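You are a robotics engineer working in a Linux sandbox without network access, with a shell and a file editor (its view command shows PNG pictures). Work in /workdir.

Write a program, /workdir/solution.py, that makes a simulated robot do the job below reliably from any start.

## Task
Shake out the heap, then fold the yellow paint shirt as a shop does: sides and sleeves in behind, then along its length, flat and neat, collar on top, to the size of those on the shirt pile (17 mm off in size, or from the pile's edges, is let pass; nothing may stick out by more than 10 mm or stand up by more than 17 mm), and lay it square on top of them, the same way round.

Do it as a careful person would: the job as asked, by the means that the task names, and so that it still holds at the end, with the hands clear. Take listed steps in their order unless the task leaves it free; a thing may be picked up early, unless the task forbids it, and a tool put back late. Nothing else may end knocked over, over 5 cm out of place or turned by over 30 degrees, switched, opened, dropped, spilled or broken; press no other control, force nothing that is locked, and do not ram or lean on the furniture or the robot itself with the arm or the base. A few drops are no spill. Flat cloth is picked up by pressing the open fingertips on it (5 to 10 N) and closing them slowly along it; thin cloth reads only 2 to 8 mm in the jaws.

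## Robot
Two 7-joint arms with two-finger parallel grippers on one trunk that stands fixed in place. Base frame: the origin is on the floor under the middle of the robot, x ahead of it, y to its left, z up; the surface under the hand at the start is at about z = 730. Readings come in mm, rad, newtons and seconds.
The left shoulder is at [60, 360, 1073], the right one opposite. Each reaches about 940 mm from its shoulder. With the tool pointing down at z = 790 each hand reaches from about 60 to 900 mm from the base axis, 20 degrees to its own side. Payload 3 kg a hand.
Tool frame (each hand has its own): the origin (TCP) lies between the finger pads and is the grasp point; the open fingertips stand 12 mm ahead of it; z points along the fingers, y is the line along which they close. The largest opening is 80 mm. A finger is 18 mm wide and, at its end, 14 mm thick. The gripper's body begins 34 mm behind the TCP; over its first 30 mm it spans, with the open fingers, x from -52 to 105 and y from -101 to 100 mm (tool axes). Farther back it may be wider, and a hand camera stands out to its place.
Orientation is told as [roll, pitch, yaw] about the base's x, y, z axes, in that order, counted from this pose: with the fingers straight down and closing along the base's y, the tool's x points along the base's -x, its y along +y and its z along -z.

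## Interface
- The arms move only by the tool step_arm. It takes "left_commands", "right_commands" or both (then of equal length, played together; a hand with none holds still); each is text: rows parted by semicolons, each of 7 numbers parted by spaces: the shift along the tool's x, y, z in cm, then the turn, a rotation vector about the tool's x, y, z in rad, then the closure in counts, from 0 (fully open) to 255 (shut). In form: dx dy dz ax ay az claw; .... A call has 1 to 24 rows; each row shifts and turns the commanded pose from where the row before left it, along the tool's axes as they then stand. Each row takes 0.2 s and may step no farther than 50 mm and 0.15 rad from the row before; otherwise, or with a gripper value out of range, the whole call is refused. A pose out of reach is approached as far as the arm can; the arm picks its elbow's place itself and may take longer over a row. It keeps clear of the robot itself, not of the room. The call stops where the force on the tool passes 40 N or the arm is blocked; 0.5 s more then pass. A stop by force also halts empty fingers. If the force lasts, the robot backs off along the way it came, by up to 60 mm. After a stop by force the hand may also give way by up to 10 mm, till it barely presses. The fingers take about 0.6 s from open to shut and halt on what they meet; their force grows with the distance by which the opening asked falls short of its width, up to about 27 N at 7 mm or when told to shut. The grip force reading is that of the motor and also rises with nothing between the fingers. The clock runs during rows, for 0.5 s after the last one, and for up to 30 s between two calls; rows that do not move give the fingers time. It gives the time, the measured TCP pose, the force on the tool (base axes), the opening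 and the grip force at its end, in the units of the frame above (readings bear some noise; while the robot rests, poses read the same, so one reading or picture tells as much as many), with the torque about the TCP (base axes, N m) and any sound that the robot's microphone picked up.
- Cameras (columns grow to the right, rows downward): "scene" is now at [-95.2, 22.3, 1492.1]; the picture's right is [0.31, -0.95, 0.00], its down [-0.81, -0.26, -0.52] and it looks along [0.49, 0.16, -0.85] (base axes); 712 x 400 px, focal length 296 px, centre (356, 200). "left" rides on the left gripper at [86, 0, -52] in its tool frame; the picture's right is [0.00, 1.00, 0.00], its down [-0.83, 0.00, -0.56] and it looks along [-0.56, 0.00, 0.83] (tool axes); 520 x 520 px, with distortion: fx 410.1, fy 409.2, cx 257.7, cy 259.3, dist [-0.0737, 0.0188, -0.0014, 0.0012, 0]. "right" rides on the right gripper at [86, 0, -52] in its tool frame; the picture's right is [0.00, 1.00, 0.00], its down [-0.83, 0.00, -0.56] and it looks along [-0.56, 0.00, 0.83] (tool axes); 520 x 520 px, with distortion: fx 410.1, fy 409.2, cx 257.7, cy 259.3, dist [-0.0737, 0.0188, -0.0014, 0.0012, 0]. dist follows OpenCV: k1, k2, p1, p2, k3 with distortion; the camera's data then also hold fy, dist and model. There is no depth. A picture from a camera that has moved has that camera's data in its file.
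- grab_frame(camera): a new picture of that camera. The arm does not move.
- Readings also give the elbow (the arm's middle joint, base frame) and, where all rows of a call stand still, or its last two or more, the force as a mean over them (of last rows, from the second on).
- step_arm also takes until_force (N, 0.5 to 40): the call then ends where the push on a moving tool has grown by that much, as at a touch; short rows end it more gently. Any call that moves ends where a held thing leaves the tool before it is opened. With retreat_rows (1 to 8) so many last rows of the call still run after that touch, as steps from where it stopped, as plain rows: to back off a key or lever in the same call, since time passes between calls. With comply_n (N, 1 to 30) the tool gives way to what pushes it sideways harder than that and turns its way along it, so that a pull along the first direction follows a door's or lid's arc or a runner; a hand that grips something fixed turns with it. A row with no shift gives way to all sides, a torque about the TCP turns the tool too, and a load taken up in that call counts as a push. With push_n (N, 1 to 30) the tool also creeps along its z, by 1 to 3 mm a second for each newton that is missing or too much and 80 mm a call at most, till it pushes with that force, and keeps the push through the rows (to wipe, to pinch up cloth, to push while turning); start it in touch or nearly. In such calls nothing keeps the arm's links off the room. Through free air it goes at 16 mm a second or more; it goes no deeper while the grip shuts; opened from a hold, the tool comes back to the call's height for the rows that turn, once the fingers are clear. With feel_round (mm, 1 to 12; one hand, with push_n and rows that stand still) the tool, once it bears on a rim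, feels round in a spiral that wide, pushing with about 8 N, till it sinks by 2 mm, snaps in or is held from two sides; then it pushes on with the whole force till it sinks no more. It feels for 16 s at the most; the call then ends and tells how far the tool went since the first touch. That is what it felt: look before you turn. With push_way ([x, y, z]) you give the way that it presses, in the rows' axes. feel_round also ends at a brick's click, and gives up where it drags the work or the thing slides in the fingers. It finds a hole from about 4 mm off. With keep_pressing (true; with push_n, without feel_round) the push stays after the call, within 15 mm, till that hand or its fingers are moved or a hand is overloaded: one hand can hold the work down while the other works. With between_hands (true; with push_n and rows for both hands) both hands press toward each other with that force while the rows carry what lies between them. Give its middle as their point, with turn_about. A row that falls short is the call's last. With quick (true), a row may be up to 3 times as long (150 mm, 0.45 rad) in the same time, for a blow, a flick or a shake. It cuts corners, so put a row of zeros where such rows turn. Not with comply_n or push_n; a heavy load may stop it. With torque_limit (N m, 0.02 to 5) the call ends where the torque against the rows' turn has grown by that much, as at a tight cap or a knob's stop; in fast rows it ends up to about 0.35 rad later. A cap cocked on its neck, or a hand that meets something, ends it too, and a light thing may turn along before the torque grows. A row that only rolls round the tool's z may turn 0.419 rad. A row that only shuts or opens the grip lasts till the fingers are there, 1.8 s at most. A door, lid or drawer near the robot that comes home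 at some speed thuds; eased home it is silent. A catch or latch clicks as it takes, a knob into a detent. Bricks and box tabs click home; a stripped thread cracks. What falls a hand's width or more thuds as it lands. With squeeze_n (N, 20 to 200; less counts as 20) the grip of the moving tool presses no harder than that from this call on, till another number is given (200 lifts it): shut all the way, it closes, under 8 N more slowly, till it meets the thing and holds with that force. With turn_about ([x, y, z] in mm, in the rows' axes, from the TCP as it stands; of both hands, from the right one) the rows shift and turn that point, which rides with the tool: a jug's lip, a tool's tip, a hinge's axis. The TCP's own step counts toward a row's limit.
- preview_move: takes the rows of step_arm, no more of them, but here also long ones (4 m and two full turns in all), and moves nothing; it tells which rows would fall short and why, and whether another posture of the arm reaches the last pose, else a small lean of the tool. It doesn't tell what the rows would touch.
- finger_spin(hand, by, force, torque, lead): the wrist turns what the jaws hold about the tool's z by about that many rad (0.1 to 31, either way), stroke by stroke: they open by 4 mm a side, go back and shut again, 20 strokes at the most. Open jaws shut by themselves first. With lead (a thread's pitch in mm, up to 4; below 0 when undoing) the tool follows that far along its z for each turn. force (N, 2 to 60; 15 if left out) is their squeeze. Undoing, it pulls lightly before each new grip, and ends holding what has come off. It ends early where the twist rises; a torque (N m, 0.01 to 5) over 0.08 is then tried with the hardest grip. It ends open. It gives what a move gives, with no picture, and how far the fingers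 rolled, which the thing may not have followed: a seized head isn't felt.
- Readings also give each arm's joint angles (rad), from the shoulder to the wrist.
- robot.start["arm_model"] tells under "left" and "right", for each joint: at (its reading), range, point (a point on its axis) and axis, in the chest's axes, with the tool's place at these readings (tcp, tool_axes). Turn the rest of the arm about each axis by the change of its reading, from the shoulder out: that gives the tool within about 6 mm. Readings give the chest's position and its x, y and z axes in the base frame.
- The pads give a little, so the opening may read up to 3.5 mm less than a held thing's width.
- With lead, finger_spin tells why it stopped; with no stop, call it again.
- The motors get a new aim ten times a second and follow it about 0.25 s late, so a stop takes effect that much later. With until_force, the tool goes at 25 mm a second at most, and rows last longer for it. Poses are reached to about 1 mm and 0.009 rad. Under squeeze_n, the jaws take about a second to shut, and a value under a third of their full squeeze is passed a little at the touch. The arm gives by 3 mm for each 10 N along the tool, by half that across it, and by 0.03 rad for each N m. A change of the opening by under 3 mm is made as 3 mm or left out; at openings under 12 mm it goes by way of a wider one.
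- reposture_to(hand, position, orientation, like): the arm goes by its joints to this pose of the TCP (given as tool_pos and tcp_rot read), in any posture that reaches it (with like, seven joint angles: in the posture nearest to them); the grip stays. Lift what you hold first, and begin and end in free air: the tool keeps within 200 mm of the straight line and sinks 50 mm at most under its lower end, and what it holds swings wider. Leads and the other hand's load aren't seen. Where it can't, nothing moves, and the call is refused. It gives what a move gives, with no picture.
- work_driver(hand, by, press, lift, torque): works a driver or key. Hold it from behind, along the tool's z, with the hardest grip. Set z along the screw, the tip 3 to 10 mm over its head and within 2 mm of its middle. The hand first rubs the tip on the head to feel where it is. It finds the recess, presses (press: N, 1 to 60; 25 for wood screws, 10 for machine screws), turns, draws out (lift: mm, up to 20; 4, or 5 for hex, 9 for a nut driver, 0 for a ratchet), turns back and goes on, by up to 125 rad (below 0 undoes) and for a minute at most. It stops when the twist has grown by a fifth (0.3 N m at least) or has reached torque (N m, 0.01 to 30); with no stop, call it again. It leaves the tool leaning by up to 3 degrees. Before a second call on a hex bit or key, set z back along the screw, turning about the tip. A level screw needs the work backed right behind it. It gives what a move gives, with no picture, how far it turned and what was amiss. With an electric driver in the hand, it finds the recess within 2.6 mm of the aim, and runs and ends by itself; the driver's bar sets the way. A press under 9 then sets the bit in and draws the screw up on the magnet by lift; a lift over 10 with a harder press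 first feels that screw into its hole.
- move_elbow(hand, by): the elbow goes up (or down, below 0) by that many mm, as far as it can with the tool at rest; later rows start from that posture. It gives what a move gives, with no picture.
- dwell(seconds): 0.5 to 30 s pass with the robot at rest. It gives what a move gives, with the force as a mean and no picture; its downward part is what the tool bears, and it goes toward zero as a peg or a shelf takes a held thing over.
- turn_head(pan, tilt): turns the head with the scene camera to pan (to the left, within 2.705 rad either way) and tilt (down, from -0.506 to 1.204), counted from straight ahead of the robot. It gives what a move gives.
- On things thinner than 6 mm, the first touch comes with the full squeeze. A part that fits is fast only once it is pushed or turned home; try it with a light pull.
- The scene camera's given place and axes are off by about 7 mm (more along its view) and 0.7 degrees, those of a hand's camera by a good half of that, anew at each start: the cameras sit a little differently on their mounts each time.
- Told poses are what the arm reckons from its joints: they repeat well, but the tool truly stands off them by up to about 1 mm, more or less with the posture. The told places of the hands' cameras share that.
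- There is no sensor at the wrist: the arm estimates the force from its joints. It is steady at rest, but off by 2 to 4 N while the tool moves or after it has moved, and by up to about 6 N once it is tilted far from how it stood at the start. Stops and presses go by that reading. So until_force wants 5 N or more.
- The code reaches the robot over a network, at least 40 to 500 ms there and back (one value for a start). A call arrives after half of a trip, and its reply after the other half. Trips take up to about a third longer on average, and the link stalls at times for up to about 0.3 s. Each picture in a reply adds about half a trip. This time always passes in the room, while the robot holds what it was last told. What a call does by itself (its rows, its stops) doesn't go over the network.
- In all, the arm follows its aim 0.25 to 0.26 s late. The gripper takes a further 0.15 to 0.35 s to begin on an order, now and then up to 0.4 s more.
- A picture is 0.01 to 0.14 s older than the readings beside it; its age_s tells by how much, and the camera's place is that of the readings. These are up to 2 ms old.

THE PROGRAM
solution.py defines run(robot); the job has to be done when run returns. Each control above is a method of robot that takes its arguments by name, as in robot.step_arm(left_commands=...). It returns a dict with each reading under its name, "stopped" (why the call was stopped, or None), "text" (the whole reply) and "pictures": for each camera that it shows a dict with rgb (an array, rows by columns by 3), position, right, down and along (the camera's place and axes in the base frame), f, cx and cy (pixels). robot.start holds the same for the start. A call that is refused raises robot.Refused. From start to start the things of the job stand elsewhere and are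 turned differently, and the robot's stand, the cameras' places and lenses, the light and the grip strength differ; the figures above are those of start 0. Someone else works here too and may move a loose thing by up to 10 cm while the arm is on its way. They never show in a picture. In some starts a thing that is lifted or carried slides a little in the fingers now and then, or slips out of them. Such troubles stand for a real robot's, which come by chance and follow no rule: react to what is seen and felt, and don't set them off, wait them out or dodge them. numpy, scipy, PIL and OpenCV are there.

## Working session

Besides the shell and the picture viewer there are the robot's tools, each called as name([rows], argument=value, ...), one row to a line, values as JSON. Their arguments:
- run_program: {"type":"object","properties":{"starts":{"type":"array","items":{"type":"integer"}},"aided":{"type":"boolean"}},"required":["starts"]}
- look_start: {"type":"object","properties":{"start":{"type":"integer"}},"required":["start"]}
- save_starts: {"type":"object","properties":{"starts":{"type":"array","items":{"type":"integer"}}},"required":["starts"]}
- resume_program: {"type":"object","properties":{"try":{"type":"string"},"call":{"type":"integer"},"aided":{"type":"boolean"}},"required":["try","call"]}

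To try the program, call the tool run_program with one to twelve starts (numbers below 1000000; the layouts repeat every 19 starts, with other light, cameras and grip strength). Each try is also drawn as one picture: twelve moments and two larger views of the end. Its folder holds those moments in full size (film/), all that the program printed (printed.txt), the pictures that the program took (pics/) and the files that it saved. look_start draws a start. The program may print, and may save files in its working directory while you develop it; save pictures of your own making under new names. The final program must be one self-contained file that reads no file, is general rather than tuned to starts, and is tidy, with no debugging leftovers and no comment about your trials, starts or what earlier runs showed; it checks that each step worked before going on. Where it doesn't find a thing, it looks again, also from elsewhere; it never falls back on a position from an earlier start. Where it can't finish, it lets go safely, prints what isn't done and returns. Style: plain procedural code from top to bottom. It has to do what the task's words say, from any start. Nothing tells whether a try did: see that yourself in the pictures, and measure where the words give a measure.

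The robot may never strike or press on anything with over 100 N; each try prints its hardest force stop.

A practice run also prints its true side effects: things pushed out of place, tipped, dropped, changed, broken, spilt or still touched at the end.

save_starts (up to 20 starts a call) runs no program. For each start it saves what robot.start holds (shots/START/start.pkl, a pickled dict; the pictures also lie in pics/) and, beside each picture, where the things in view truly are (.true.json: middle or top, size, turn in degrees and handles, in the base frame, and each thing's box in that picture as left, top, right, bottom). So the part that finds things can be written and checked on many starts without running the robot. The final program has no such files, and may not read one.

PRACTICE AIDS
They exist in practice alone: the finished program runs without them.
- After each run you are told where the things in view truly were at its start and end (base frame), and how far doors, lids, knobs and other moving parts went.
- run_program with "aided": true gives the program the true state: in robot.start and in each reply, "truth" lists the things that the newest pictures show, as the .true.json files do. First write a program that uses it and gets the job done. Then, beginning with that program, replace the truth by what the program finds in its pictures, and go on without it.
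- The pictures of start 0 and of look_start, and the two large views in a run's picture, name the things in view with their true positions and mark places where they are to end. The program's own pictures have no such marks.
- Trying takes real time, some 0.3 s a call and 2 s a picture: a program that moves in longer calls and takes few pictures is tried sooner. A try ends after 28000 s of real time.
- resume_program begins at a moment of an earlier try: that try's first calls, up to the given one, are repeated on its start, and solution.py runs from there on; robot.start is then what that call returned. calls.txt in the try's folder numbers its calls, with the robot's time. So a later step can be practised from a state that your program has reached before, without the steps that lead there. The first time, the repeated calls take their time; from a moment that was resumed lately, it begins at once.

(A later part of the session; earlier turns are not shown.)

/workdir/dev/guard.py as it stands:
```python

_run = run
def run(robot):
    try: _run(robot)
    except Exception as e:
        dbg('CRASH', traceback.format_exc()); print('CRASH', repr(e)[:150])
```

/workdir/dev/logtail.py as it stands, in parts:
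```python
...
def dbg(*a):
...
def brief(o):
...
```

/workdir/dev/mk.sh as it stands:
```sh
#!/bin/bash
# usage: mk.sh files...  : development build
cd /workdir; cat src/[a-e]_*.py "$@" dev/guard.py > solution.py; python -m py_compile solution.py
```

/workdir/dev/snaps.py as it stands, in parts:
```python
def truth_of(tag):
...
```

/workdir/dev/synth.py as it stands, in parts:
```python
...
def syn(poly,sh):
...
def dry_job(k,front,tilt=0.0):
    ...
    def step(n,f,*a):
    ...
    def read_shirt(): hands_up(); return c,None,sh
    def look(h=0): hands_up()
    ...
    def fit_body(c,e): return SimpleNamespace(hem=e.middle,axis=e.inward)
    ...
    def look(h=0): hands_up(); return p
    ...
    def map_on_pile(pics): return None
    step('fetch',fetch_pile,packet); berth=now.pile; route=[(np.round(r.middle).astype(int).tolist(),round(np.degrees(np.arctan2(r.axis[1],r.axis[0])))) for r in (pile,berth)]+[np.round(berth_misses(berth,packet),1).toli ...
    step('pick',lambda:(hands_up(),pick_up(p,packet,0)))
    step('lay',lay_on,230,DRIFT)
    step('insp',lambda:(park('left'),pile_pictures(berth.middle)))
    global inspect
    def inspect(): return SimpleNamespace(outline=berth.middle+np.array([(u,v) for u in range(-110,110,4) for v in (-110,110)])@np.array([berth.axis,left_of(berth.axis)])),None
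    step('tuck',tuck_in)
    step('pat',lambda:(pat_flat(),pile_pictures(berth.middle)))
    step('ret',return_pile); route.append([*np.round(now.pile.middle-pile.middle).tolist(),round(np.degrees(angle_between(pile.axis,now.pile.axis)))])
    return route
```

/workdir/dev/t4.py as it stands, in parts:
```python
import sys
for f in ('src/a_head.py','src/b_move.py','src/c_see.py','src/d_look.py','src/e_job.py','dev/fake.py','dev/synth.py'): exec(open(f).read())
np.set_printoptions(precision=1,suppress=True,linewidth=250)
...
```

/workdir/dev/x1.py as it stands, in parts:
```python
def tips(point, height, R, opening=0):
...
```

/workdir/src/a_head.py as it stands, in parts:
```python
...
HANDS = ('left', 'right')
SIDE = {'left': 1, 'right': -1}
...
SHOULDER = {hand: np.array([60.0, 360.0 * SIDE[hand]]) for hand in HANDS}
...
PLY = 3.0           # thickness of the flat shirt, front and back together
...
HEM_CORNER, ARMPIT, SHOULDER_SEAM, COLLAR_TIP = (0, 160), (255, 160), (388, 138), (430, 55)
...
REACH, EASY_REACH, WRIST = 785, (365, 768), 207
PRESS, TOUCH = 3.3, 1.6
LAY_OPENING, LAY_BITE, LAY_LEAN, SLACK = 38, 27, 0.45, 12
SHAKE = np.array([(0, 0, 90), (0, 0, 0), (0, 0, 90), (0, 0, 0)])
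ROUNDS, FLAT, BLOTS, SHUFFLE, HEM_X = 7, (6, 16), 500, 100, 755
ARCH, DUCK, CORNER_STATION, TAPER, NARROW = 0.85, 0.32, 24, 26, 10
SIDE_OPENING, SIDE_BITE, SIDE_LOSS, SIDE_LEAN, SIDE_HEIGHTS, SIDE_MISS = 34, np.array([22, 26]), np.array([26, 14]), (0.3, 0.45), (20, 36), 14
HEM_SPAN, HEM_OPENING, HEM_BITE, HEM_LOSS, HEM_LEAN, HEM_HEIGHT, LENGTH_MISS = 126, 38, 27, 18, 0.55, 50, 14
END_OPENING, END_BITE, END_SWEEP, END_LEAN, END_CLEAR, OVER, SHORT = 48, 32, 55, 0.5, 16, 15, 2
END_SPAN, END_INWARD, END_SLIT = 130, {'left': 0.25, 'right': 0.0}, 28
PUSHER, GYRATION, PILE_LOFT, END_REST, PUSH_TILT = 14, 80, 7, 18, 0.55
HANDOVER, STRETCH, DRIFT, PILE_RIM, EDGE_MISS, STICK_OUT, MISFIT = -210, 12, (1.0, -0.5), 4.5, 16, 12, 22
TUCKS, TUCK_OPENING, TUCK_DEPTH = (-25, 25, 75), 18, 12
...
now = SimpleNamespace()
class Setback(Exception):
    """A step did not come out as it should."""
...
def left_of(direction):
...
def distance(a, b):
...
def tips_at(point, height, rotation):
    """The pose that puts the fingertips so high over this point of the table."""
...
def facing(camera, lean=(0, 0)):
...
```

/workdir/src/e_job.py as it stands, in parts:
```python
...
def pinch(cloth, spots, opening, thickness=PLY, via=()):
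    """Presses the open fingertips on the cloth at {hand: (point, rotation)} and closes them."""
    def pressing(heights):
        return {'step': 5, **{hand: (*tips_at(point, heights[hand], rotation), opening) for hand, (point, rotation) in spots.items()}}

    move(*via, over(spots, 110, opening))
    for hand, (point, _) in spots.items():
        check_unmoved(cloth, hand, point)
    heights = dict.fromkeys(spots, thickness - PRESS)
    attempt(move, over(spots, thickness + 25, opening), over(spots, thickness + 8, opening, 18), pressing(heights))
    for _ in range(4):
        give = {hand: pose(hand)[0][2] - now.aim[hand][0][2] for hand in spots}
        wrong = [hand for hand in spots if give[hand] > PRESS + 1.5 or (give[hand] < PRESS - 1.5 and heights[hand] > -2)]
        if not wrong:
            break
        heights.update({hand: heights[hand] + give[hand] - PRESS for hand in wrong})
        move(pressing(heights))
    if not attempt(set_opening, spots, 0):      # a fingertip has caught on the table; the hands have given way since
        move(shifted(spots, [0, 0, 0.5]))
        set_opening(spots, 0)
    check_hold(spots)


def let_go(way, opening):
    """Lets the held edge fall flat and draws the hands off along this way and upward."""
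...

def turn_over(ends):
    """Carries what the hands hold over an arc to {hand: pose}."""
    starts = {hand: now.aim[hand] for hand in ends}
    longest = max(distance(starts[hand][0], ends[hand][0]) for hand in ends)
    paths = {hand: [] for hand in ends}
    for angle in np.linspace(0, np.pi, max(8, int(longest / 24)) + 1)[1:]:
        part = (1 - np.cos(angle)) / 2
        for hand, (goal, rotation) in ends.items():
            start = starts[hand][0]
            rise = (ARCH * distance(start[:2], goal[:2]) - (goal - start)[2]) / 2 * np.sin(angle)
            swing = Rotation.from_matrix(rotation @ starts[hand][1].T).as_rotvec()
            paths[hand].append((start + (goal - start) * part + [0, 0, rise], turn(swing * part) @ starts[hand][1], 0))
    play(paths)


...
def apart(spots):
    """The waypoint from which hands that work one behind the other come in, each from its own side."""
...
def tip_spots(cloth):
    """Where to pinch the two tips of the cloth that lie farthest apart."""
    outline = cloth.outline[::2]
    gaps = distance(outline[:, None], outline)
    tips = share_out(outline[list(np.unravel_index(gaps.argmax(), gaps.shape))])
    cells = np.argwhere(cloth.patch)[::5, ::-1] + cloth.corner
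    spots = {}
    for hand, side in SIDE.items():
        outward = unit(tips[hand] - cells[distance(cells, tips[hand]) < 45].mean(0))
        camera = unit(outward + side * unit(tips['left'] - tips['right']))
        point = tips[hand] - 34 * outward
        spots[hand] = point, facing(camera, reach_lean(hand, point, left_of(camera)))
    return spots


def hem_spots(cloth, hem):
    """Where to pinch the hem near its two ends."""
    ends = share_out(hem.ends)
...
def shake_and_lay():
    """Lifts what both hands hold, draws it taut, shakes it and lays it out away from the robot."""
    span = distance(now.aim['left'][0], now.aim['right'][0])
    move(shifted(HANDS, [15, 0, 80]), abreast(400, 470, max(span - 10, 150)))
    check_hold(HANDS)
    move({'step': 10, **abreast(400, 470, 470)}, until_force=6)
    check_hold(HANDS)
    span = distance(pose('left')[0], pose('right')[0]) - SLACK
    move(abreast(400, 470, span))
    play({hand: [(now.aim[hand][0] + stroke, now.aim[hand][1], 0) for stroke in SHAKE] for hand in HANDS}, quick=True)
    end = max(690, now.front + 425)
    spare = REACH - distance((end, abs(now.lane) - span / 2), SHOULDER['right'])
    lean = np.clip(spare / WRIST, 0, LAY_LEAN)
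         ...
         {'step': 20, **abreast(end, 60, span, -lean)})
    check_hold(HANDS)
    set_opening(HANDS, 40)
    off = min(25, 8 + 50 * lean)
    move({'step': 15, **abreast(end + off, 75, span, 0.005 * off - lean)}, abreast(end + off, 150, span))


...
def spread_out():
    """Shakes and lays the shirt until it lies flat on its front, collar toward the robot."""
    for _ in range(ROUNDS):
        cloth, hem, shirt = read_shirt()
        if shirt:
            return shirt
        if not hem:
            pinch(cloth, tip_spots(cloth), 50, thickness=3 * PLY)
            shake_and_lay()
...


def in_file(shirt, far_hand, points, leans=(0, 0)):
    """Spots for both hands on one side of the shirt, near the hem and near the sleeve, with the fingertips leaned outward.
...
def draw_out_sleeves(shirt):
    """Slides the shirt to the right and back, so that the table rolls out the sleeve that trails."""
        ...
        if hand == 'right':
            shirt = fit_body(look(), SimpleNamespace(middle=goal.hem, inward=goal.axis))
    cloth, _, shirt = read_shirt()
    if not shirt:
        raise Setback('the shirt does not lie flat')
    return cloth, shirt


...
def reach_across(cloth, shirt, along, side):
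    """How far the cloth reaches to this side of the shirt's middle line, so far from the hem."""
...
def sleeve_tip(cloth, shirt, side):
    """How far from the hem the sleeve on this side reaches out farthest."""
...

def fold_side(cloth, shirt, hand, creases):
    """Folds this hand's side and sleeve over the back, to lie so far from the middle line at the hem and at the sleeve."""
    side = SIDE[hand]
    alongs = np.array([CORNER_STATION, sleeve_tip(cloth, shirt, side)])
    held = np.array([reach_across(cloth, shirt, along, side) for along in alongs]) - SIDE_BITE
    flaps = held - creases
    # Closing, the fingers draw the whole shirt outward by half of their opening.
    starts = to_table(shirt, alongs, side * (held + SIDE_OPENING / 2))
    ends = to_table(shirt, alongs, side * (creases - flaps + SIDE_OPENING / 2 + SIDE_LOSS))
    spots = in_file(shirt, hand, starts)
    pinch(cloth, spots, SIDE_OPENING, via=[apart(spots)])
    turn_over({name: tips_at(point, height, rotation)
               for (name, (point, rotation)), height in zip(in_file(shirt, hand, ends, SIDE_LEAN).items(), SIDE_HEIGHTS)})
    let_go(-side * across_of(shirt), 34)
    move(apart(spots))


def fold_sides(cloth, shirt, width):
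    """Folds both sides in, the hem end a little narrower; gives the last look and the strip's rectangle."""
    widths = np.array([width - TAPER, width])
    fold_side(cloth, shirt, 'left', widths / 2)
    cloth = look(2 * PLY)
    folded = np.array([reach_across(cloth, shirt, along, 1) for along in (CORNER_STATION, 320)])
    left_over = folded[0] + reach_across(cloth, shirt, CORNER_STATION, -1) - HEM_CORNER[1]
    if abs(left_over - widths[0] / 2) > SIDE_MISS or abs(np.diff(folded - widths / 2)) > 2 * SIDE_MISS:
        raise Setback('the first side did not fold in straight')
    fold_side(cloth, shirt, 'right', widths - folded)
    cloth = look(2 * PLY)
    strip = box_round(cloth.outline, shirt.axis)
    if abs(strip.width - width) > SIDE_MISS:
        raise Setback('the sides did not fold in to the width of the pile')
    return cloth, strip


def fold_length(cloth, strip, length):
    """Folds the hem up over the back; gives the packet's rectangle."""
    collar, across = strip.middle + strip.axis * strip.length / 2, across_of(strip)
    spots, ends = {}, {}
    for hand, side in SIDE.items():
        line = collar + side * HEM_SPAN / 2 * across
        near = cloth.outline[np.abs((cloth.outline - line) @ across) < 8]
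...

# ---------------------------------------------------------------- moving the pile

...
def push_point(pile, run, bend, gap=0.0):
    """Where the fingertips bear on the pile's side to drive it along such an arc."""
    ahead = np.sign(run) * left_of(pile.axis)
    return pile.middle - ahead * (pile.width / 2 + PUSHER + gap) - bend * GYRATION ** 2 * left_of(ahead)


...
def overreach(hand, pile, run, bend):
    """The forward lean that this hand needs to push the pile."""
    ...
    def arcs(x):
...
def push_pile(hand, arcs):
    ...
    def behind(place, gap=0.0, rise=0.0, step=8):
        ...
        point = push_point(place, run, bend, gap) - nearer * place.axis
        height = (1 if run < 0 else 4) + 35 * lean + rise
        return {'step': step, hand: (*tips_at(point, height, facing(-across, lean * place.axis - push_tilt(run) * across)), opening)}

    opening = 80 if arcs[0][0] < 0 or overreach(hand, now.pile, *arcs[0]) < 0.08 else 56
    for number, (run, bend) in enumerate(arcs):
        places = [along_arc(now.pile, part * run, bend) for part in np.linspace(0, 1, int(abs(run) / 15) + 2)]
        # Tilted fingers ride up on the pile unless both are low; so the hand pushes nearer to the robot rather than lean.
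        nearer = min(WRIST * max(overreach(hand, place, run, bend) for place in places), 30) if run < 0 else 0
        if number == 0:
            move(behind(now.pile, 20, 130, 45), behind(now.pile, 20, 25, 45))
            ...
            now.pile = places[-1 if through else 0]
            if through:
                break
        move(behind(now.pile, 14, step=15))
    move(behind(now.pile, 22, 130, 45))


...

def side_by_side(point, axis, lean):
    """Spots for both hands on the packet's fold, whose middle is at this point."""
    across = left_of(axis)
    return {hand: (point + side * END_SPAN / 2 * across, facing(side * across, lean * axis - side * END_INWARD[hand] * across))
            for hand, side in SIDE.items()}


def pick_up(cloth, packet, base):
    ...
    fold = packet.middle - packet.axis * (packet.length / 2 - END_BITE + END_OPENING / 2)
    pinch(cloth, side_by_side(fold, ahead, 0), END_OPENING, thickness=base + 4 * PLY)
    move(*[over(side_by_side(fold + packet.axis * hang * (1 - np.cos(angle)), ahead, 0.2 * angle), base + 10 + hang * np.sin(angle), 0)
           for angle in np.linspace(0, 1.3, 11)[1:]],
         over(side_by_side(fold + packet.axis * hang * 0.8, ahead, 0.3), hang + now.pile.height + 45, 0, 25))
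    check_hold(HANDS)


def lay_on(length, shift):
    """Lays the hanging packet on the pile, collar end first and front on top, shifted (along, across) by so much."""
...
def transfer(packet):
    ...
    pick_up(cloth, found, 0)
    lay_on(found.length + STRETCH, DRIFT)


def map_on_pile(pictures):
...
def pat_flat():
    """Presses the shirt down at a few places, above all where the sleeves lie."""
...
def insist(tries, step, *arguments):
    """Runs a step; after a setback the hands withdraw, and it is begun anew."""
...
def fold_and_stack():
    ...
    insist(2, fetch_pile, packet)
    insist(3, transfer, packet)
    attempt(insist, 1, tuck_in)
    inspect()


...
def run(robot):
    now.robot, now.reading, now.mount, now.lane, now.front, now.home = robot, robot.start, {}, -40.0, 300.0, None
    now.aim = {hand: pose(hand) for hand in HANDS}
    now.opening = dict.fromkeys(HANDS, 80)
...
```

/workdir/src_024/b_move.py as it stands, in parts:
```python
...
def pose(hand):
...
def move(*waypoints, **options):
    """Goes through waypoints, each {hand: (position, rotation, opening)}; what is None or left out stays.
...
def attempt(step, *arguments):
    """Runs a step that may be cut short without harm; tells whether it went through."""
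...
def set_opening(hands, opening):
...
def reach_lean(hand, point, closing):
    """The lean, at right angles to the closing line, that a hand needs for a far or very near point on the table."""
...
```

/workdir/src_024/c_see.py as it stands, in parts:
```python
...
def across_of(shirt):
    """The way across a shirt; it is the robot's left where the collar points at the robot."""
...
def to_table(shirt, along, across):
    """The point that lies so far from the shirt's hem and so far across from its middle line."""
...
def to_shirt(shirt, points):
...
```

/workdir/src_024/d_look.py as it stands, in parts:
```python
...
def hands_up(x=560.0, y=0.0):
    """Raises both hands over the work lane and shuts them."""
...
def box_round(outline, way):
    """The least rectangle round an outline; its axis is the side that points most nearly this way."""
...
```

```bash
cd /workdir && rm -rf src_028 && cp -r src src_028 && python - <<'EOF'
import re
p='src/e_job.py'; s=open(p).read()
def rep(a,b):
    global s
    assert s.count(a)==1,(s.count(a),a)
    s=s.replace(a,b)
rep("give[hand] > PRESS + 1.5 or (give[hand] < PRESS - 1.5 and heights[hand] > -2)","give[hand] > PRESS + 1.3 or (give[hand] < PRESS - 1.0 and heights[hand] > -1)")
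rep('''def turn_over(ends):
    """Carries what the hands hold over an arc to {hand: pose}."""''','''def turn_over(ends, slack):
    """Carries what the hands hold to {hand: pose}, over an arc that is so much lower than a half circle."""''')
rep("rise = (ARCH * distance(start[:2], goal[:2]) - (goal - start)[2]) / 2 * np.sin(angle)","rise = ((distance(start[:2], goal[:2]) - (goal - start)[2]) / 2 - slack) * np.sin(angle)")
rep('''    """Where to pinch the two tips of the cloth that lie farthest apart."""
    outline = cloth.outline[::2]
    gaps = distance(outline[:, None], outline)
''','''    """Where to pinch the two tips of the cloth that lie farthest apart; those that were just tried count for less."""
    outline = cloth.outline[::2]
    worth = np.prod([np.where(distance(outline, point) < 100, 0.6, 1) for point in now.tried], axis=0)
    gaps = distance(outline[:, None], outline) * np.outer(worth, worth)
''')
rep('''        spots[hand] = point, facing(camera, reach_lean(hand, point, left_of(camera)))
    return spots


def hem_spots''','''        spots[hand] = point, facing(camera, reach_lean(hand, point, left_of(camera)))
    now.tried = list(tips.values())
    return spots


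def hem_spots''')
rep('''    set_opening(HANDS, 40)
    off = min''','''    set_opening(HANDS, 40)
    now.tried = [now.aim[hand][0][:2] for hand in HANDS]
    off = min''')
rep('''    for _ in range(ROUNDS):
        cloth, hem, shirt = read_shirt()
        if shirt:
            return shirt
        if not hem:''','''    while now.rounds:
        cloth, hem, shirt = read_shirt()
        if shirt:
            return shirt
        now.rounds -= 1
        if not hem:''')
rep('''            shirt = fit_body(look(), SimpleNamespace(middle=goal.hem, inward=goal.axis))
    cloth, _, shirt = read_shirt()
    if not shirt:
        raise Setback('the shirt does not lie flat')
    return cloth, shirt
''','''            shirt = fit_body(look(), SimpleNamespace(middle=goal.hem, inward=goal.axis))
''')
a=s.index("def fold_side(cloth"); b=s.index("# ---------------------------------------------------------------- moving the pile")
s=s[:a]+'''def fold_side(cloth, shirt, hand, creases):
    """Folds this hand's side and sleeve over the back, to lie so far from the middle line at the hem and at the sleeve."""
    side = SIDE[hand]
    alongs = np.array([CORNER_STATION, sleeve_tip(cloth, shirt, side)])
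    held = np.array([reach_across(cloth, shirt, along, side) for along in alongs]) - SIDE_BITE
    flaps = held - creases
    # Closing, the fingers draw the whole shirt outward by half of their opening.
    starts = to_table(shirt, alongs, side * (held + SIDE_OPENING / 2))
    ends = to_table(shirt, alongs, side * (creases - flaps + SIDE_OPENING / 2 - SIDE_OVERRUN))
    spots = in_file(shirt, hand, starts)
    pinch(cloth, spots, SIDE_OPENING, via=[apart(spots)])
    turn_over({name: tips_at(point, height, rotation)
               for (name, (point, rotation)), height in zip(in_file(shirt, hand, ends, SIDE_LEAN).items(), SIDE_HEIGHTS)}, SIDE_SLACK)
    let_go(-side * across_of(shirt), 34)
    move(apart(spots))


def fold_first_side(widths):
    """Folds in the left side of the flat shirt; gives the place where the shirt lay."""
    cloth, _, shirt = read_shirt()
    if not shirt:
        raise Setback('the shirt does not lie flat')
    fold_side(cloth, shirt, 'left', widths / 2)
    return shirt


def fold_second_side(shirt, widths):
    """Checks the first fold, and folds in the right side to these widths at the hem and at the sleeves."""
    cloth = look(2 * PLY)
    folded = np.array([reach_across(cloth, shirt, along, 1) for along in (CORNER_STATION, 320)])
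    left_over = folded[0] + reach_across(cloth, shirt, CORNER_STATION, -1) - HEM_CORNER[1]
    if abs(left_over - widths[0] / 2) > SIDE_MISS + 4 or abs(np.diff(folded - widths / 2)) > 2 * SIDE_MISS:
        raise Setback('the first side did not fold in straight')
    fold_side(cloth, shirt, 'right', widths - folded)


def fold_length(axis, width, length):
    """Checks the sides, and folds the hem up over the back, to lie on its middle."""
    cloth = look(2 * PLY)
    strip = box_round(cloth.outline, axis)
    if abs(strip.width - width) > SIDE_MISS or abs(strip.length - COLLAR_TIP[0]) > 2 * LENGTH_MISS:
        raise Setback('the sides did not fold in to the width of the pile')
    strip.hem, across = strip.middle - strip.axis * strip.length / 2, across_of(strip)
    left, right = (reach_across(cloth, strip, HEM_BITE, side) for side in (1, -1))
    half_span, points = max(left + right - 28, HEM_SPAN) / 2, to_shirt(strip, cloth.outline)
    spots, ends = {}, {}
    for hand, side in SIDE.items():
        line = (left - right) / 2 + side * half_span
        held = points[np.abs(points[:, 1] - line) < 8, 0].min() + HEM_BITE
        start = to_table(strip, held - HEM_OPENING / 2, line)
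        inward = np.clip((distance(start, SHOULDER[hand]) - 700) / 250, HEM_INWARD, 0.34)
        spots[hand] = start, facing(side * across, -side * inward * across)
        end = to_table(strip, 2 * (strip.length - length) - held - HEM_OPENING / 2 - HEM_LOSS, side * half_span)
        ends[hand] = tips_at(end, HEM_HEIGHT, facing(side * across, -HEM_LEAN * strip.axis - side * HEM_INWARD * across))
    pinch(cloth, spots, HEM_OPENING, thickness=2 * PLY)
    turn_over(ends, HEM_SLACK)
    let_go(strip.axis, 40)


def fold_shirt():
    """Shakes out and folds the shirt; gives the packet's rectangle."""
    width, length = now.pile.width - NARROW, now.pile.length - SHORT
    widths = np.array([width - TAPER, width])
    draw_out_sleeves(spread_out())
    shirt = insist(2, fold_first_side, widths)
    insist(2, fold_second_side, shirt, widths)
    insist(2, fold_length, shirt.axis, width, length)
    packet = box_round(look(3 * PLY).outline, shirt.axis)
    if abs(packet.length - length) > LENGTH_MISS or abs(packet.width - width) > SIDE_MISS + 4:
        raise Setback('the shirt did not fold to the size of the pile')
    return packet


'''+s[b:]
rep('''    ahead = np.sign(run) * left_of(pile.axis)
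    return pile.middle - ahead * (pile.width / 2 + PUSHER + gap) - bend * GYRATION ** 2 * left_of(ahead)
''','''    offset = bend * GYRATION ** 2 if run > 0 else np.clip(-bend * GYRATION ** 2, *PUSH_OFFSETS)
    return pile.middle - np.sign(run) * left_of(pile.axis) * (pile.width / 2 + PUSHER + gap) + offset * pile.axis
''')
rep("height = (1 if run < 0 else 4) + 35 * lean + rise","height = low + 35 * lean + rise")
rep('''    opening = 80 if arcs[0][0] < 0 or overreach(hand, now.pile, *arcs[0]) < 0.08 else 56
''','''    opening = 80 if arcs[0][0] < 0 or overreach(hand, now.pile, *arcs[0]) < 0.08 else 56
    low = PUSH_LOW if arcs[0][0] < 0 else 4
''')
rep('''        nearer = min(WRIST * max(overreach(hand, place, run, bend) for place in places), 30) if run < 0 else 0
''','''        room = (push_point(now.pile, run, bend) - now.pile.middle) @ now.pile.axis - PUSH_OFFSETS[0] if run < 0 else 0
        nearer = min(WRIST * max(overreach(hand, place, run, bend) for place in places), room)
''')
rep('''            if through:
                break
''','''            if through:
                break
            # The fingertips have ridden up on the cloth, or else caught on the table.
            low += -1 if pose(hand)[0][2] > behind(now.pile)[hand][0][2] + 3 else 1.2
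''')
rep('''def side_by_side(point, axis, lean):
    """Spots for both hands on the packet's fold, whose middle is at this point."""
    across = left_of(axis)
    return {hand: (point + side * END_SPAN / 2 * across, facing(side * across, lean * axis - side * END_INWARD[hand] * across))
''','''def side_by_side(point, axis, lean, aside=END_INWARD):
    """Spots for both hands on the packet's fold, whose middle is at this point; both lean aside for the left one's reach."""
    across = left_of(axis)
    return {hand: (point + side * END_SPAN / 2 * across, facing(side * across, lean * axis - (aside + side * END_INWARD) * across))
''')
rep("side_by_side(fold, ahead, 0)","side_by_side(fold, ahead, 0, 0)")
rep("ahead, 0.2 * angle), base","ahead, 0.2 * angle, 0), base")
rep("ahead, 0.3), hang","ahead, 0.3, 0), hang")
rep('''    lay_on(found.length + STRETCH, DRIFT)
''','''    lay_on(found.length + STRETCH, DRIFT)
    inspect()
''')
rep('''    insist(3, transfer, packet)
    attempt(insist, 1, tuck_in)
    inspect()
''','''    insist(3, transfer, packet)
''')
rep('''    pat_flat()
    if not''','''    pat_flat()
    attempt(insist, 1, tuck_in)
    if not''')
rep('''    now.aim = {hand''','''    now.rounds, now.tried = ROUNDS, []
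    now.aim = {hand''')
open(p,'w').write(s)

p='src/a_head.py'; s=open(p).read()
rep("PRESS, TOUCH = 3.3, 1.6","PRESS, TOUCH = 3.5, 1.6")
rep("= 7, (6, 16), 500","= 14, (6, 16), 500")
rep("ARCH, DUCK, CORNER_STATION, TAPER, NARROW = 0.85, 0.32, 24, 26, 10","SIDE_SLACK, HEM_SLACK, DUCK, CORNER_STATION, TAPER, NARROW = 9, 26, 0.32, 24, 38, 6")
rep("SIDE_LOSS","SIDE_OVERRUN"); rep("np.array([26, 14])","np.array([10, -14])")
rep("HEM_SPAN, HEM_OPENING,","HEM_SPAN, HEM_INWARD, HEM_OPENING,"); rep("= 126, 38, 27","= 114, 0.15, 38, 27")
rep("{'left': 0.25, 'right': 0.0}","0.125")
rep("END_REST, PUSH_TILT = 14, 80, 7, 18, 0.55","END_REST, PUSH_TILT, PUSH_LOW, PUSH_OFFSETS = 14, 80, 7, 18, 0.48, 2.5, (-38, 12)")
rep("STICK_OUT, MISFIT = -210, 12, (1.0, -0.5), 4.5, 16, 12, 22","STICK_OUT = -210, 12, (1.0, -0.5), 4.5, 16, 12")
open(p,'w').write(s)
EOF
cat dev/fk.sh; grep -n "dry_job" -A32 dev/synth.py | head -70; cat dev/snaps.py
```

```text
cd /workdir; (PAR=0 python dev/t4.py > /tmp/p0 2>&1 & PAR=1 python dev/t4.py > /tmp/p1 2>&1; wait); cat /tmp/p0 /tmp/p1 | sed 's/slv:G15.  s1:G16.  len:G126//; s/pick:G148  lay:G147//; s/repick:G14.//' | cut -c1-250
5:def dry_job(k,front,tilt=0.0):
6-    global look, check_unmoved, check_hold, read_shirt, measure_pile, read_pile
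7-    check_unmoved=lambda *a:None; check_hold=lambda *a:None
8-    now.front=front; end=max(690,front+425)
9-    a=np.radians(PILES[k][2]); pile=SimpleNamespace(middle=np.array(PILES[k][:2],float),axis=np.array([np.cos(a),np.sin(a)]),length=221,width=181,height=35)
10-    sh=SimpleNamespace(hem=np.array([end+22.,now.lane]),axis=-np.array([np.cos(tilt),np.sin(tilt)]))
11-    L=[(0,160),(255,160),(270,205),(318,245),(360,205),(430,55)]; R=[(u,-v) for u,v in L[::-1]]
12-    def step(n,f,*a):
13-        dbg('==',n)
14-        try: return f(*a)
15-        except Setback as e: dbg('SETBACK',n,e); print('SETBACK',n,e); set_opening(HANDS,30); attempt(move,shifted(HANDS,[-20,0,60])); hands_up()
16-    heap=syn([(0,0),(90,-140),(170,-130),(140,40),(40,110),(-5,100)],SimpleNamespace(hem=np.array([front+100.,now.lane+70]),axis=np.array([1.,0])))
17-    step('r1',lambda:(pinch(heap,tip_spots(heap),50),shake_and_lay(),hands_up()))
18-    near=SimpleNamespace(hem=np.array([end-400.,now.lane]),axis=np.array([1.,0])); c=syn(L+R,near)
19-    hem=lambda s:SimpleNamespace(ends=to_table(s,np.zeros(2),np.array([160,-160])),inward=s.axis)
20-    step('r2',lambda:(pinch(c,hem_spots(c,hem(near)),38),shake_and_lay(),hands_up()))
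21-    c=syn(L+R,sh)
22-    step('turn',lambda:(turn_round(c,SimpleNamespace(middle=sh.hem),3.1),hands_up()))
23-    step('r3',lambda:(pinch(c,hem_spots(c,hem(sh)),38),shake_and_lay(),hands_up()))
24-    def read_shirt(): hands_up(); return c,None,sh
25-    def look(h=0): hands_up()
26-    global fit_body
27-    def fit_body(c,e): return SimpleNamespace(hem=e.middle,axis=e.inward)
28-    step('slv',draw_out_sleeves,sh)
29-    sh=SimpleNamespace(hem=np.array([max(HEM_X,front+410),now.lane]),axis=sh.axis); c=syn(L+R,sh)
30-    step('s1',lambda:(fold_side(c,sh,'left',np.array([86,92])),hands_up()))
31-    step('s2',lambda:(fold_side(c,sh,'right',np.array([86,92])),hands_up()))
32-    c=syn([(0,86),(410,92),(430,55),(430,-55),(410,-92),(0,-86)],sh); p=syn([(215,92),(430,92),(430,-92),(215,-92)],sh)
33-    def look(h=0): hands_up(); return p
34-    step('len',fold_length,c,box_round(c.outline,sh.axis),215)
35-    packet=box_round(p.outline,sh.axis)
36-    global map_on_pile
37-    now.pile,now.home=pile,None
def truth_of(tag):
    for th in now.reading.get('truth', []):
        if 'shirt' in th['name']: dbg('STATE', tag, {k: v for k, v in th.items() if k not in ('box',)})
for _n in ('spread_out', 'draw_out_sleeves', 'fold_side', 'fold_sides', 'fold_length', 'fetch_pile', 'transfer', 'pick_up', 'lay_on', 'inspect', 'tuck_in', 'pat_flat', 'track_pile', 'return_pile', 'plan_route', 'push_pile', 'withdraw', 'turn_round', 'shake_and_lay'):
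    def _w(name=_n, f=globals()[_n]):
        def wrapped(*a, **k):
            dbg('==', name, COUNT[0])
            try: r = f(*a, **k)
            except Setback as e: dbg('SETBACK', name, str(e)[:140]); raise
            dbg('RES', name, r if name == 'plan_route' else r[1].T.ravel() if name == 'inspect' else brief(r[1:] if isinstance(r, tuple) else r)); truth_of(name); return r
        return wrapped
    globals()[_n] = _w()
```

```bash
cd /workdir && python - <<'EOF'
p='dev/snaps.py'; s=open(p).read()
s=s.replace("'fold_sides', 'fold_length', ","'fold_first_side', 'fold_second_side', 'fold_length', ")
s=s.replace("dbg('RES', name, r if","dbg('RES', name + '_' * (name == 'fold_length'), r if").replace("truth_of(name); return r","truth_of(name + '_' * (name == 'fold_length')); return r")
s+='''
_box = box_round
def box_round(*a):
    r = _box(*a); tag = {'fold_length': 'fold_sides', 'fold_shirt': 'fold_length'}.get(traceback.extract_stack()[-2].name)
    if tag: dbg('RES', tag, brief(r)); truth_of(tag)
    return r
'''
open(p,'w').write(s)
p='dev/synth.py'; s=open(p).read()
s=s.replace("now.front=front;","now.front=front; now.tried=[];")
s=s.replace("np.array([86,92])","np.array([68,87])")
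s=s.replace("""c=syn([(0,86),(410,92),(430,55),(430,-55),(410,-92),(0,-86)],sh)""","""c=syn([(0,68),(300,87),(410,87),(430,55),(430,-55),(410,-87),(300,-87),(0,-68)],sh)""")
s=s.replace("""    def look(h=0): hands_up(); return p
    step('len',fold_length,c,box_round(c.outline,sh.axis),215)
""","""    def look(h=0): hands_up(); return c
    step('len',fold_length,sh.axis,175,218)
    def look(h=0): hands_up(); return p
    look()
""")
open(p,'w').write(s)
EOF
sed -n 38,70p dev/synth.py; time bash dev/fk.sh | head -50
```

```text
    global map_on_pile
    now.pile,now.home=pile,None
    def read_pile(pics,mid): return now.pile
    def map_on_pile(pics): return None
    step('fetch',fetch_pile,packet); berth=now.pile; route=[(np.round(r.middle).astype(int).tolist(),round(np.degrees(np.arctan2(r.axis[1],r.axis[0])))) for r in (pile,berth)]+[np.round(berth_misses(berth,packet),1).tolist()]
    step('pick',lambda:(hands_up(),pick_up(p,packet,0)))
    step('lay',lay_on,230,DRIFT)
    step('insp',lambda:(park('left'),pile_pictures(berth.middle)))
    global inspect
    def inspect(): return SimpleNamespace(outline=berth.middle+np.array([(u,v) for u in range(-110,110,4) for v in (-110,110)])@np.array([berth.axis,left_of(berth.axis)])),None
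    step('tuck',tuck_in)
    step('pat',lambda:(pat_flat(),pile_pictures(berth.middle)))
    step('ret',return_pile); route.append([*np.round(now.pile.middle-pile.middle).tolist(),round(np.degrees(angle_between(pile.axis,now.pile.axis)))])
    return route
0 -50 t308  slv:G152  s1:G148  len:G135    [([666, -536], 8), ([608, -256], 1), [0.0, 0.0, 0.0, 0.0, 0.1], [-0.0, -0.0, 0]]
2 -50 t312  slv:G152  s1:G148  len:G135    [([579, -509], -33), ([608, -256], 1), [0.0, 0.0, 0.0, 0.0, 0.1], [-0.0, 0.0, 0]]
4 -50 t305  slv:G152  s1:G148  len:G135    [([647, -500], 13), ([607, -256], 1), [0.0, 0.0, 0.0, 0.0, 0.1], [-0.0, 0.0, 0]]
6 -50 t333  slv:G152  s1:G148  len:G135    [([731, -506], 9), ([706, -104], 0), [0.0, 0.0, 0.0, 0.0, 0.0], [-0.0, 0.0, 0]]
8 -50 t334  slv:G152  s1:G148  len:G135  fetch:G169    insp:G169  pat:G169  ret:G169 M0.08 [([820, -499], 11), ([743, -84], 12), [0.1, 0.0, 0.0, 0.0, 1.0], [0.0, 0.0, 0]]
10 -50 t305  slv:G152  s1:G148  len:G135    [([583, -479], 0), ([605, -255], 0), [0.0, 0.0, 0.0, 0.0, -0.0], [0.0, -0.0, 0]]
12 -50 t321  slv:G152  s1:G148  len:G135    [([465, -575], -18), ([605, -255], 0), [0.0, 0.0, 0.0, 0.0, -0.0], [0.0, -0.0, 0]]
14 -50 t307  slv:G152  s1:G148  len:G135    [([638, -514], 0), ([608, -256], 1), [0.0, 0.0, 0.0, 0.0, 0.1], [-0.0, 0.0, 0]]
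16 -50 t339  slv:G152  s1:G148  len:G135    [([740, -593], 8), ([706, -104], 0), [0.0, 0.0, 0.0, 0.0, 0.0], [-0.0, 0.0, 0]]
18 -50 t306  slv:G152  s1:G148  len:G135    [([620, -492], 0), ([608, -256], 1), [0.0, 0.0, 0.0, 0.0, 0.1], [-0.0, 0.0, 0]]
1 -30 t307  r2:G166  slv:G153  s1:G155  len:G134    [([656, -439], 31), ([607, -235], 0), [0.0, 0.0, 0.0, 0.0, 0.0], [-0.0, -0.0, 0]]
3 -50 t316  slv:G152  s1:G148  len:G135    [([726, -529], 34), ([608, -256], 1), [0.0, 0.0, 0.0, 0.0, 0.1], [-0.0, -0.0, 0]]
5 -50 t310  slv:G152  s1:G148  len:G135    [([544, -453], -10), ([605, -254], 0), [0.0, 0.1, 0.0, 0.0, -0.0], [0.0, -0.0, 0]]
7 -50 t334  slv:G152  s1:G148  len:G135    [([691, -539], -15), ([706, -104], 0), [0.0, 0.0, 0.0, 0.0, 0.0], [-0.0, 0.0, 0]]
9 -50 t316  slv:G152  s1:G148  len:G135    [([592, -507], 33), ([601, -252], 0), [0.0, 0.4, 0.0, 0.3, 0.0], [0.0, -0.0, 0]]
11 -30 t303  r2:G166  slv:G153  s1:G155  len:G134    [([634, -423], 19), ([607, -251], 0), [0.0, 0.0, 0.0, 0.0, 0.0], [-0.0, -0.0, 0]]
13 -50 t307  slv:G152  s1:G148  len:G135    [([663, -508], 20), ([607, -256], 1), [0.0, 0.0, 0.0, 0.0, 0.0], [-0.0, 0.0, 0]]
15 -50 t337  slv:G153  s1:G144  len:G134  fetch:G167    insp:G167  pat:G167  ret:G167 M0.06 [([812, -539], -23), ([745, -82], 12), [0.1, 0.0, 0.1, 0.0, 1.1], [-8.0, -0.0, 12]]
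17 -50 t326  slv:G152  s1:G148  len:G135    [([507, -568], 25), ([605, -255], 0), [0.0, 0.0, 0.0, 0.0, -0.0], [0.0, -0.0, 0]]
real	2m37.729s
user	5m1.784s
sys	0m0.271s
```

```bash
cd /workdir && dev/mk.sh dev/logtail.py dev/snaps.py
```

```text
(no output)
```

run_program(starts=[0,6,11,13,1,7,8,18,3,5,15,16], aided=true)

```text
start 0: the program ran to its end; ended at 576 s after 350 calls; force stops 0; side effects: none; picture: runs/029_start0/film.png
truly, at the start (base frame, mm): yellow paint shirt middle [385.0, 59.0, 762.0], its own corners (two of the hem, then the upper outer ends) [[464.0, 63.0, 731.0], [392.0, 54.0, 731.0], [336.0, 157.0, 731.0], [440.0, -18.0, 731.0]], the middle of its top edge [301.0, 81.0, 735.0], 20% lying open; laundry tray middle [623.0, 414.0, 755.0], turned -12.0 degrees; folded purple paint shirt middle [666.0, -536.0, 761.0], turned -82.0 degrees
truly, at the end (base frame, mm): yellow paint shirt middle [489.0, -57.0, 737.0], its own corners (two of the hem, then the upper outer ends) [[711.0, 34.0, 732.0], [703.0, -182.0, 735.0], [349.0, -105.0, 752.0], [409.0, 42.0, 731.0]], the middle of its top edge [301.0, -44.0, 742.0], 72% lying open
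Not done: the shirt does not lie flat

start 6: the program ran to its end; ended at 383 s after 212 calls; force stops 0; side effects: none; picture: runs/029_start6/film.png
truly, at the start (base frame, mm): yellow paint shirt middle [441.0, 27.0, 762.0], its own corners (two of the hem, then the upper outer ends) [[362.0, 23.0, 731.0], [434.0, 32.0, 731.0], [490.0, -71.0, 731.0], [386.0, 104.0, 731.0]], the middle of its top edge [525.0, 5.0, 735.0], 20% lying open; laundry tray middle [669.0, 366.0, 755.0], turned 13.0 degrees
truly, at the end (base frame, mm): yellow paint shirt middle [726.0, -508.0, 784.0], its own corners (two of the hem, then the upper outer ends) [[793.0, -490.0, 778.0], [818.0, -514.0, 777.0], [767.0, -498.0, 781.0], [776.0, -555.0, 788.0]], the middle of its top edge [846.0, -507.0, 773.0], 27% lying open; folded purple paint shirt middle [733.0, -497.0, 761.0], turned -81.0 degrees; folded teal paint shirt middle [735.0, -498.0, 740.0], turned -83.0 degrees; laundry tray middle [669.0, 366.0, 755.0], turned 13.0 degrees

start 11: the program ran to its end; ended at 325 s after 203 calls; force stops 0; side effects: none; picture: runs/029_start11/film.png
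truly, at the start (base frame, mm): yellow paint shirt middle [391.0, 127.0, 762.0], its own corners (two of the hem, then the upper outer ends) [[312.0, 123.0, 731.0], [384.0, 132.0, 731.0], [440.0, 29.0, 731.0], [336.0, 204.0, 731.0]], the middle of its top edge [475.0, 105.0, 735.0], 20% lying open; laundry tray middle [662.0, 495.0, 755.0], turned -5.0 degrees
truly, at the end (base frame, mm): yellow paint shirt middle [626.0, -411.0, 783.0], its own corners (two of the hem, then the upper outer ends) [[710.0, -369.0, 783.0], [731.0, -408.0, 775.0], [642.0, -387.0, 784.0], [662.0, -418.0, 783.0]], the middle of its top edge [728.0, -375.0, 773.0], 27% lying open; folded purple paint shirt middle [640.0, -410.0, 761.0], turned -73.0 degrees; folded teal paint shirt middle [641.0, -413.0, 740.0], turned -75.0 degrees

start 13: the program ran to its end; ended at 358 s after 209 calls; force stops 0; side effects: none; picture: runs/029_start13/film.png
truly, at the start (base frame, mm): yellow paint shirt middle [491.0, 27.0, 762.0], its own corners (two of the hem, then the upper outer ends) [[412.0, 23.0, 731.0], [484.0, 32.0, 731.0], [540.0, -71.0, 731.0], [436.0, 104.0, 731.0]], the middle of its top edge [575.0, 5.0, 735.0], 20% lying open; laundry tray middle [749.0, 381.0, 755.0], turned -5.0 degrees
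truly, at the end (base frame, mm): yellow paint shirt middle [657.0, -495.0, 783.0], its own corners (two of the hem, then the upper outer ends) [[737.0, -507.0, 777.0], [711.0, -570.0, 773.0], [708.0, -469.0, 782.0], [691.0, -565.0, 793.0]], the middle of its top edge [770.0, -535.0, 773.0], 28% lying open; folded purple paint shirt middle [666.0, -490.0, 761.0], turned -111.0 degrees; folded teal paint shirt middle [661.0, -493.0, 740.0], turned -113.0 degrees
Not done: the shirt does not lie square on the pile

start 1: the program ran to its end; ended at 355 s after 204 calls; force stops 0; side effects: none; picture: runs/029_start1/film.png
truly, at the start (base frame, mm): yellow paint shirt middle [441.0, 77.0, 762.0], its own corners (two of the hem, then the upper outer ends) [[362.0, 73.0, 731.0], [434.0, 82.0, 731.0], [490.0, -21.0, 731.0], [386.0, 154.0, 731.0]], the middle of its top edge [525.0, 55.0, 735.0], 20% lying open; laundry tray middle [647.0, 418.0, 755.0], turned -15.0 degrees
truly, at the end (base frame, mm): yellow paint shirt middle [645.0, -432.0, 783.0], its own corners (two of the hem, then the upper outer ends) [[713.0, -379.0, 776.0], [732.0, -411.0, 776.0], [650.0, -373.0, 782.0], [689.0, -450.0, 790.0]], the middle of its top edge [748.0, -375.0, 773.0], 28% lying open; folded purple paint shirt middle [651.0, -430.0, 761.0], turned -59.0 degrees; folded teal paint shirt middle [652.0, -439.0, 740.0], turned -61.0 degrees; laundry tray middle [647.0, 418.0, 755.0], turned -15.0 degrees

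start 7: the program ran to its end; ended at 358 s after 208 calls; force stops 0; side effects: none; picture: runs/029_start7/film.png
truly, at the start (base frame, mm): yellow paint shirt middle [391.0, 27.0, 762.0], its own corners (two of the hem, then the upper outer ends) [[312.0, 23.0, 731.0], [384.0, 32.0, 731.0], [440.0, -71.0, 731.0], [336.0, 104.0, 731.0]], the middle of its top edge [475.0, 5.0, 735.0], 20% lying open; laundry tray middle [565.0, 417.0, 755.0], turned 1.0 degrees; folded purple paint shirt middle [691.0, -539.0, 761.0], turned -105.0 degrees
truly, at the end (base frame, mm): yellow paint shirt middle [689.0, -538.0, 782.0], its own corners (two of the hem, then the upper outer ends) [[788.0, -545.0, 777.0], [757.0, -624.0, 776.0], [728.0, -525.0, 784.0], [722.0, -602.0, 790.0]], the middle of its top edge [804.0, -553.0, 773.0], 28% lying open; folded purple paint shirt middle [701.0, -531.0, 761.0], turned -105.0 degrees; folded teal paint shirt middle [697.0, -538.0, 740.0], turned -108.0 degrees; laundry tray middle [565.0, 417.0, 755.0], turned 1.0 degrees

start 8: the program ran to its end; ended at 574 s after 339 calls; force stops 0; side effects: none; picture: runs/029_start8/film.png
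truly, at the start (base frame, mm): yellow paint shirt middle [491.0, 77.0, 762.0], its own corners (two of the hem, then the upper outer ends) [[412.0, 73.0, 731.0], [484.0, 82.0, 731.0], [540.0, -21.0, 731.0], [436.0, 154.0, 731.0]], the middle of its top edge [575.0, 55.0, 735.0], 20% lying open; folded purple paint shirt middle [820.0, -499.0, 761.0], turned -79.0 degrees; folded teal paint shirt middle [822.0, -501.0, 740.0], turned -81.0 degrees
truly, at the end (base frame, mm): yellow paint shirt middle [518.0, -53.0, 735.0], its own corners (two of the hem, then the upper outer ends) [[747.0, 92.0, 738.0], [743.0, -193.0, 750.0], [407.0, -284.0, 736.0], [438.0, 142.0, 737.0]], the middle of its top edge [313.0, -56.0, 736.0], 94% lying open
Not done: the shirt does not lie flat

start 18: the program ran to its end; ended at 434 s after 246 calls; force stops 0; side effects: none; picture: runs/029_start18/film.png
truly, at the start (base frame, mm): yellow paint shirt middle [441.0, 127.0, 762.0], its own corners (two of the hem, then the upper outer ends) [[362.0, 123.0, 731.0], [434.0, 132.0, 731.0], [490.0, 29.0, 731.0], [386.0, 204.0, 731.0]], the middle of its top edge [525.0, 105.0, 735.0], 20% lying open; laundry tray middle [721.0, 492.0, 755.0], turned 4.0 degrees
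truly, at the end (base frame, mm): yellow paint shirt middle [602.0, -481.0, 783.0], its own corners (two of the hem, then the upper outer ends) [[692.0, -471.0, 776.0], [673.0, -542.0, 782.0], [636.0, -472.0, 783.0], [642.0, -551.0, 787.0]], the middle of its top edge [717.0, -512.0, 767.0], 28% lying open; folded purple paint shirt middle [605.0, -472.0, 761.0], turned -101.0 degrees; folded teal paint shirt middle [602.0, -484.0, 740.0], turned -103.0 degrees

start 3: the program ran to its end; ended at 379 s after 218 calls; force stops 0; side effects: none; picture: runs/029_start3/film.png
truly, at the start (base frame, mm): yellow paint shirt middle [485.0, 9.0, 762.0], its own corners (two of the hem, then the upper outer ends) [[564.0, 13.0, 731.0], [492.0, 4.0, 731.0], [436.0, 107.0, 731.0], [540.0, -68.0, 731.0]], the middle of its top edge [401.0, 31.0, 735.0], 20% lying open; laundry tray middle [727.0, 397.0, 755.0], turned 5.0 degrees; folded purple paint shirt middle [726.0, -529.0, 761.0], turned -56.0 degrees; folded teal paint shirt middle [728.0, -540.0, 740.0], turned -59.0 degrees
truly, at the end (base frame, mm): yellow paint shirt middle [717.0, -527.0, 783.0], its own corners (two of the hem, then the upper outer ends) [[773.0, -449.0, 775.0], [812.0, -493.0, 776.0], [708.0, -471.0, 787.0], [775.0, -555.0, 786.0]], the middle of its top edge [818.0, -468.0, 773.0], 28% lying open; folded purple paint shirt middle [730.0, -520.0, 761.0], turned -56.0 degrees; folded teal paint shirt middle [730.0, -529.0, 740.0], turned -57.0 degrees

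start 5: the program ran to its end; ended at 691 s after 403 calls; force stops 0; side effects: none; picture: runs/029_start5/film.png
truly, at the start (base frame, mm): yellow paint shirt middle [391.0, 127.0, 762.0], its own corners (two of the hem, then the upper outer ends) [[312.0, 123.0, 731.0], [384.0, 132.0, 731.0], [440.0, 29.0, 731.0], [336.0, 204.0, 731.0]], the middle of its top edge [475.0, 105.0, 735.0], 20% lying open; laundry tray middle [637.0, 504.0, 755.0], turned 1.0 degrees
truly, at the end (base frame, mm): yellow paint shirt middle [536.0, -442.0, 785.0], its own corners (two of the hem, then the upper outer ends) [[595.0, -444.0, 777.0], [618.0, -456.0, 774.0], [563.0, -396.0, 790.0], [599.0, -466.0, 795.0]], the middle of its top edge [655.0, -479.0, 773.0], 27% lying open; folded purple paint shirt middle [546.0, -442.0, 761.0], turned -95.0 degrees; folded teal paint shirt middle [544.0, -453.0, 740.0], turned -98.0 degrees

start 15: the program ran to its end; ended at 636 s after 328 calls; force stops 0; side effects: none; picture: runs/029_start15/film.png
truly, at the start (base frame, mm): yellow paint shirt middle [541.0, 27.0, 762.0], its own corners (two of the hem, then the upper outer ends) [[462.0, 22.0, 731.0], [534.0, 31.0, 731.0], [590.0, -71.0, 731.0], [486.0, 104.0, 731.0]], the middle of its top edge [625.0, 5.0, 735.0], 20% lying open
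truly, at the end (base frame, mm): yellow paint shirt middle [603.0, -84.0, 735.0], its own corners (two of the hem, then the upper outer ends) [[814.0, 100.0, 736.0], [785.0, -201.0, 731.0], [521.0, -237.0, 731.0], [500.0, 80.0, 733.0]], the middle of its top edge [408.0, -107.0, 733.0], 89% lying open
Not done: the shirt does not lie flat

start 16: the program ran to its end; ended at 494 s after 228 calls; force stops 0; side effects: none; picture: runs/029_start16/film.png
truly, at the start (base frame, mm): yellow paint shirt middle [485.0, 9.0, 762.0], its own corners (two of the hem, then the upper outer ends) [[564.0, 13.0, 731.0], [492.0, 4.0, 731.0], [436.0, 107.0, 731.0], [540.0, -68.0, 731.0]], the middle of its top edge [401.0, 31.0, 735.0], 20% lying open; laundry tray middle [687.0, 400.0, 755.0], turned -8.0 degrees
truly, at the end (base frame, mm): yellow paint shirt middle [733.0, -587.0, 784.0], its own corners (two of the hem, then the upper outer ends) [[823.0, -552.0, 776.0], [831.0, -606.0, 780.0], [769.0, -531.0, 780.0], [769.0, -600.0, 787.0]], the middle of its top edge [844.0, -594.0, 774.0], 27% lying open; folded purple paint shirt middle [739.0, -584.0, 761.0], turned -81.0 degrees; folded teal paint shirt middle [740.0, -585.0, 740.0], turned -84.0 degrees
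```

```bash
cd /workdir; for s in 0 8 15 5 18 13 6; do echo "--- $s"; grep "^== \|SETBACK" runs/029_start$s/log.txt | awk '{ if ($1=="==") printf "%s ", substr($2,1,9); else printf "\n  !! %s\n", substr($0,9,110)}' | sed 's/shake_and/S/g; s/turn_roun/R/g' | cut -c1-260; echo; done
```

```text
--- 0
return_pi spread_ou S R S draw_out_ fold_firs fold_side 
  !! fold_side a move was out of reach

  !! fold_first_side a move was out of reach
withdraw fold_firs 
  !! fold_first_side the shirt does not lie flat
withdraw withdraw spread_ou S S S S S S S S R S S 
  !! spread_out the shirt does not lie flat
withdraw spread_ou 
  !! spread_out the shirt does not lie flat
withdraw withdraw return_pi spread_ou 
  !! spread_out the shirt does not lie flat
withdraw spread_ou 
  !! spread_out the shirt does not lie flat
withdraw spread_ou 
  !! spread_out the shirt does not lie flat
withdraw withdraw withdraw return_pi 

--- 8
return_pi spread_ou S S draw_out_ fold_firs fold_side 
  !! fold_side a move was out of reach

  !! fold_first_side a move was out of reach
withdraw fold_firs 
  !! fold_first_side the shirt does not lie flat
withdraw withdraw spread_ou S S S S R S S S S S S S 
  !! spread_out the shirt does not lie flat
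withdraw spread_ou 
  !! spread_out the shirt does not lie flat
withdraw withdraw return_pi spread_ou 
  !! spread_out the shirt does not lie flat
withdraw spread_ou 
  !! spread_out the shirt does not lie flat
withdraw spread_ou 
  !! spread_out the shirt does not lie flat
withdraw withdraw withdraw return_pi 

--- 15
return_pi spread_ou S S draw_out_ fold_firs fold_side 
  !! fold_side a move was out of reach

  !! fold_first_side a move was out of reach
withdraw fold_firs 
  !! fold_first_side the shirt does not lie flat
withdraw withdraw spread_ou S S 
  !! S_lay the fingers hold no cloth

  !! spread_out the fingers hold no cloth
withdraw spread_ou S S S 
  !! spread_out a move was out of reach
withdraw withdraw return_pi spread_ou S R S R S S 
  !! spread_out the shirt does not lie flat
withdraw spread_ou 
  !! spread_out the shirt does not lie flat
withdraw spread_ou 
  !! spread_out the shirt does not lie flat
withdraw withdraw withdraw return_pi 

--- 5
return_pi spread_ou S S draw_out_ fold_firs fold_side 
  !! fold_side a move was out of reach

  !! fold_first_side a move was out of reach
withdraw fold_firs 
  !! fold_first_side the shirt does not lie flat
withdraw withdraw spread_ou S S S S S S S S S draw_out_ fold_firs fold_side fold_seco fold_side fold_leng fetch_pil plan_rout push_pile transfer pick_up lay_on inspect pat_flat tuck_in inspect inspect return_pi track_pil plan_rout push_pile track_pil 

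--- 18
return_pi spread_ou S S S S draw_out_ fold_firs fold_side fold_seco fold_side fold_leng fetch_pil plan_rout push_pile transfer pick_up lay_on inspect pat_flat tuck_in inspect inspect return_pi track_pil plan_rout push_pile track_pil 

--- 13
return_pi spread_ou S S draw_out_ fold_firs fold_side fold_seco fold_side fold_leng fetch_pil plan_rout push_pile transfer pick_up lay_on inspect pat_flat tuck_in inspect inspect withdraw return_pi track_pil plan_rout push_pile track_pil 

--- 6
return_pi spread_ou S S draw_out_ fold_firs fold_side fold_seco fold_side fold_leng fetch_pil plan_rout push_pile transfer pick_up lay_on inspect pat_flat tuck_in inspect inspect return_pi track_pil plan_rout push_pile track_pil 
```

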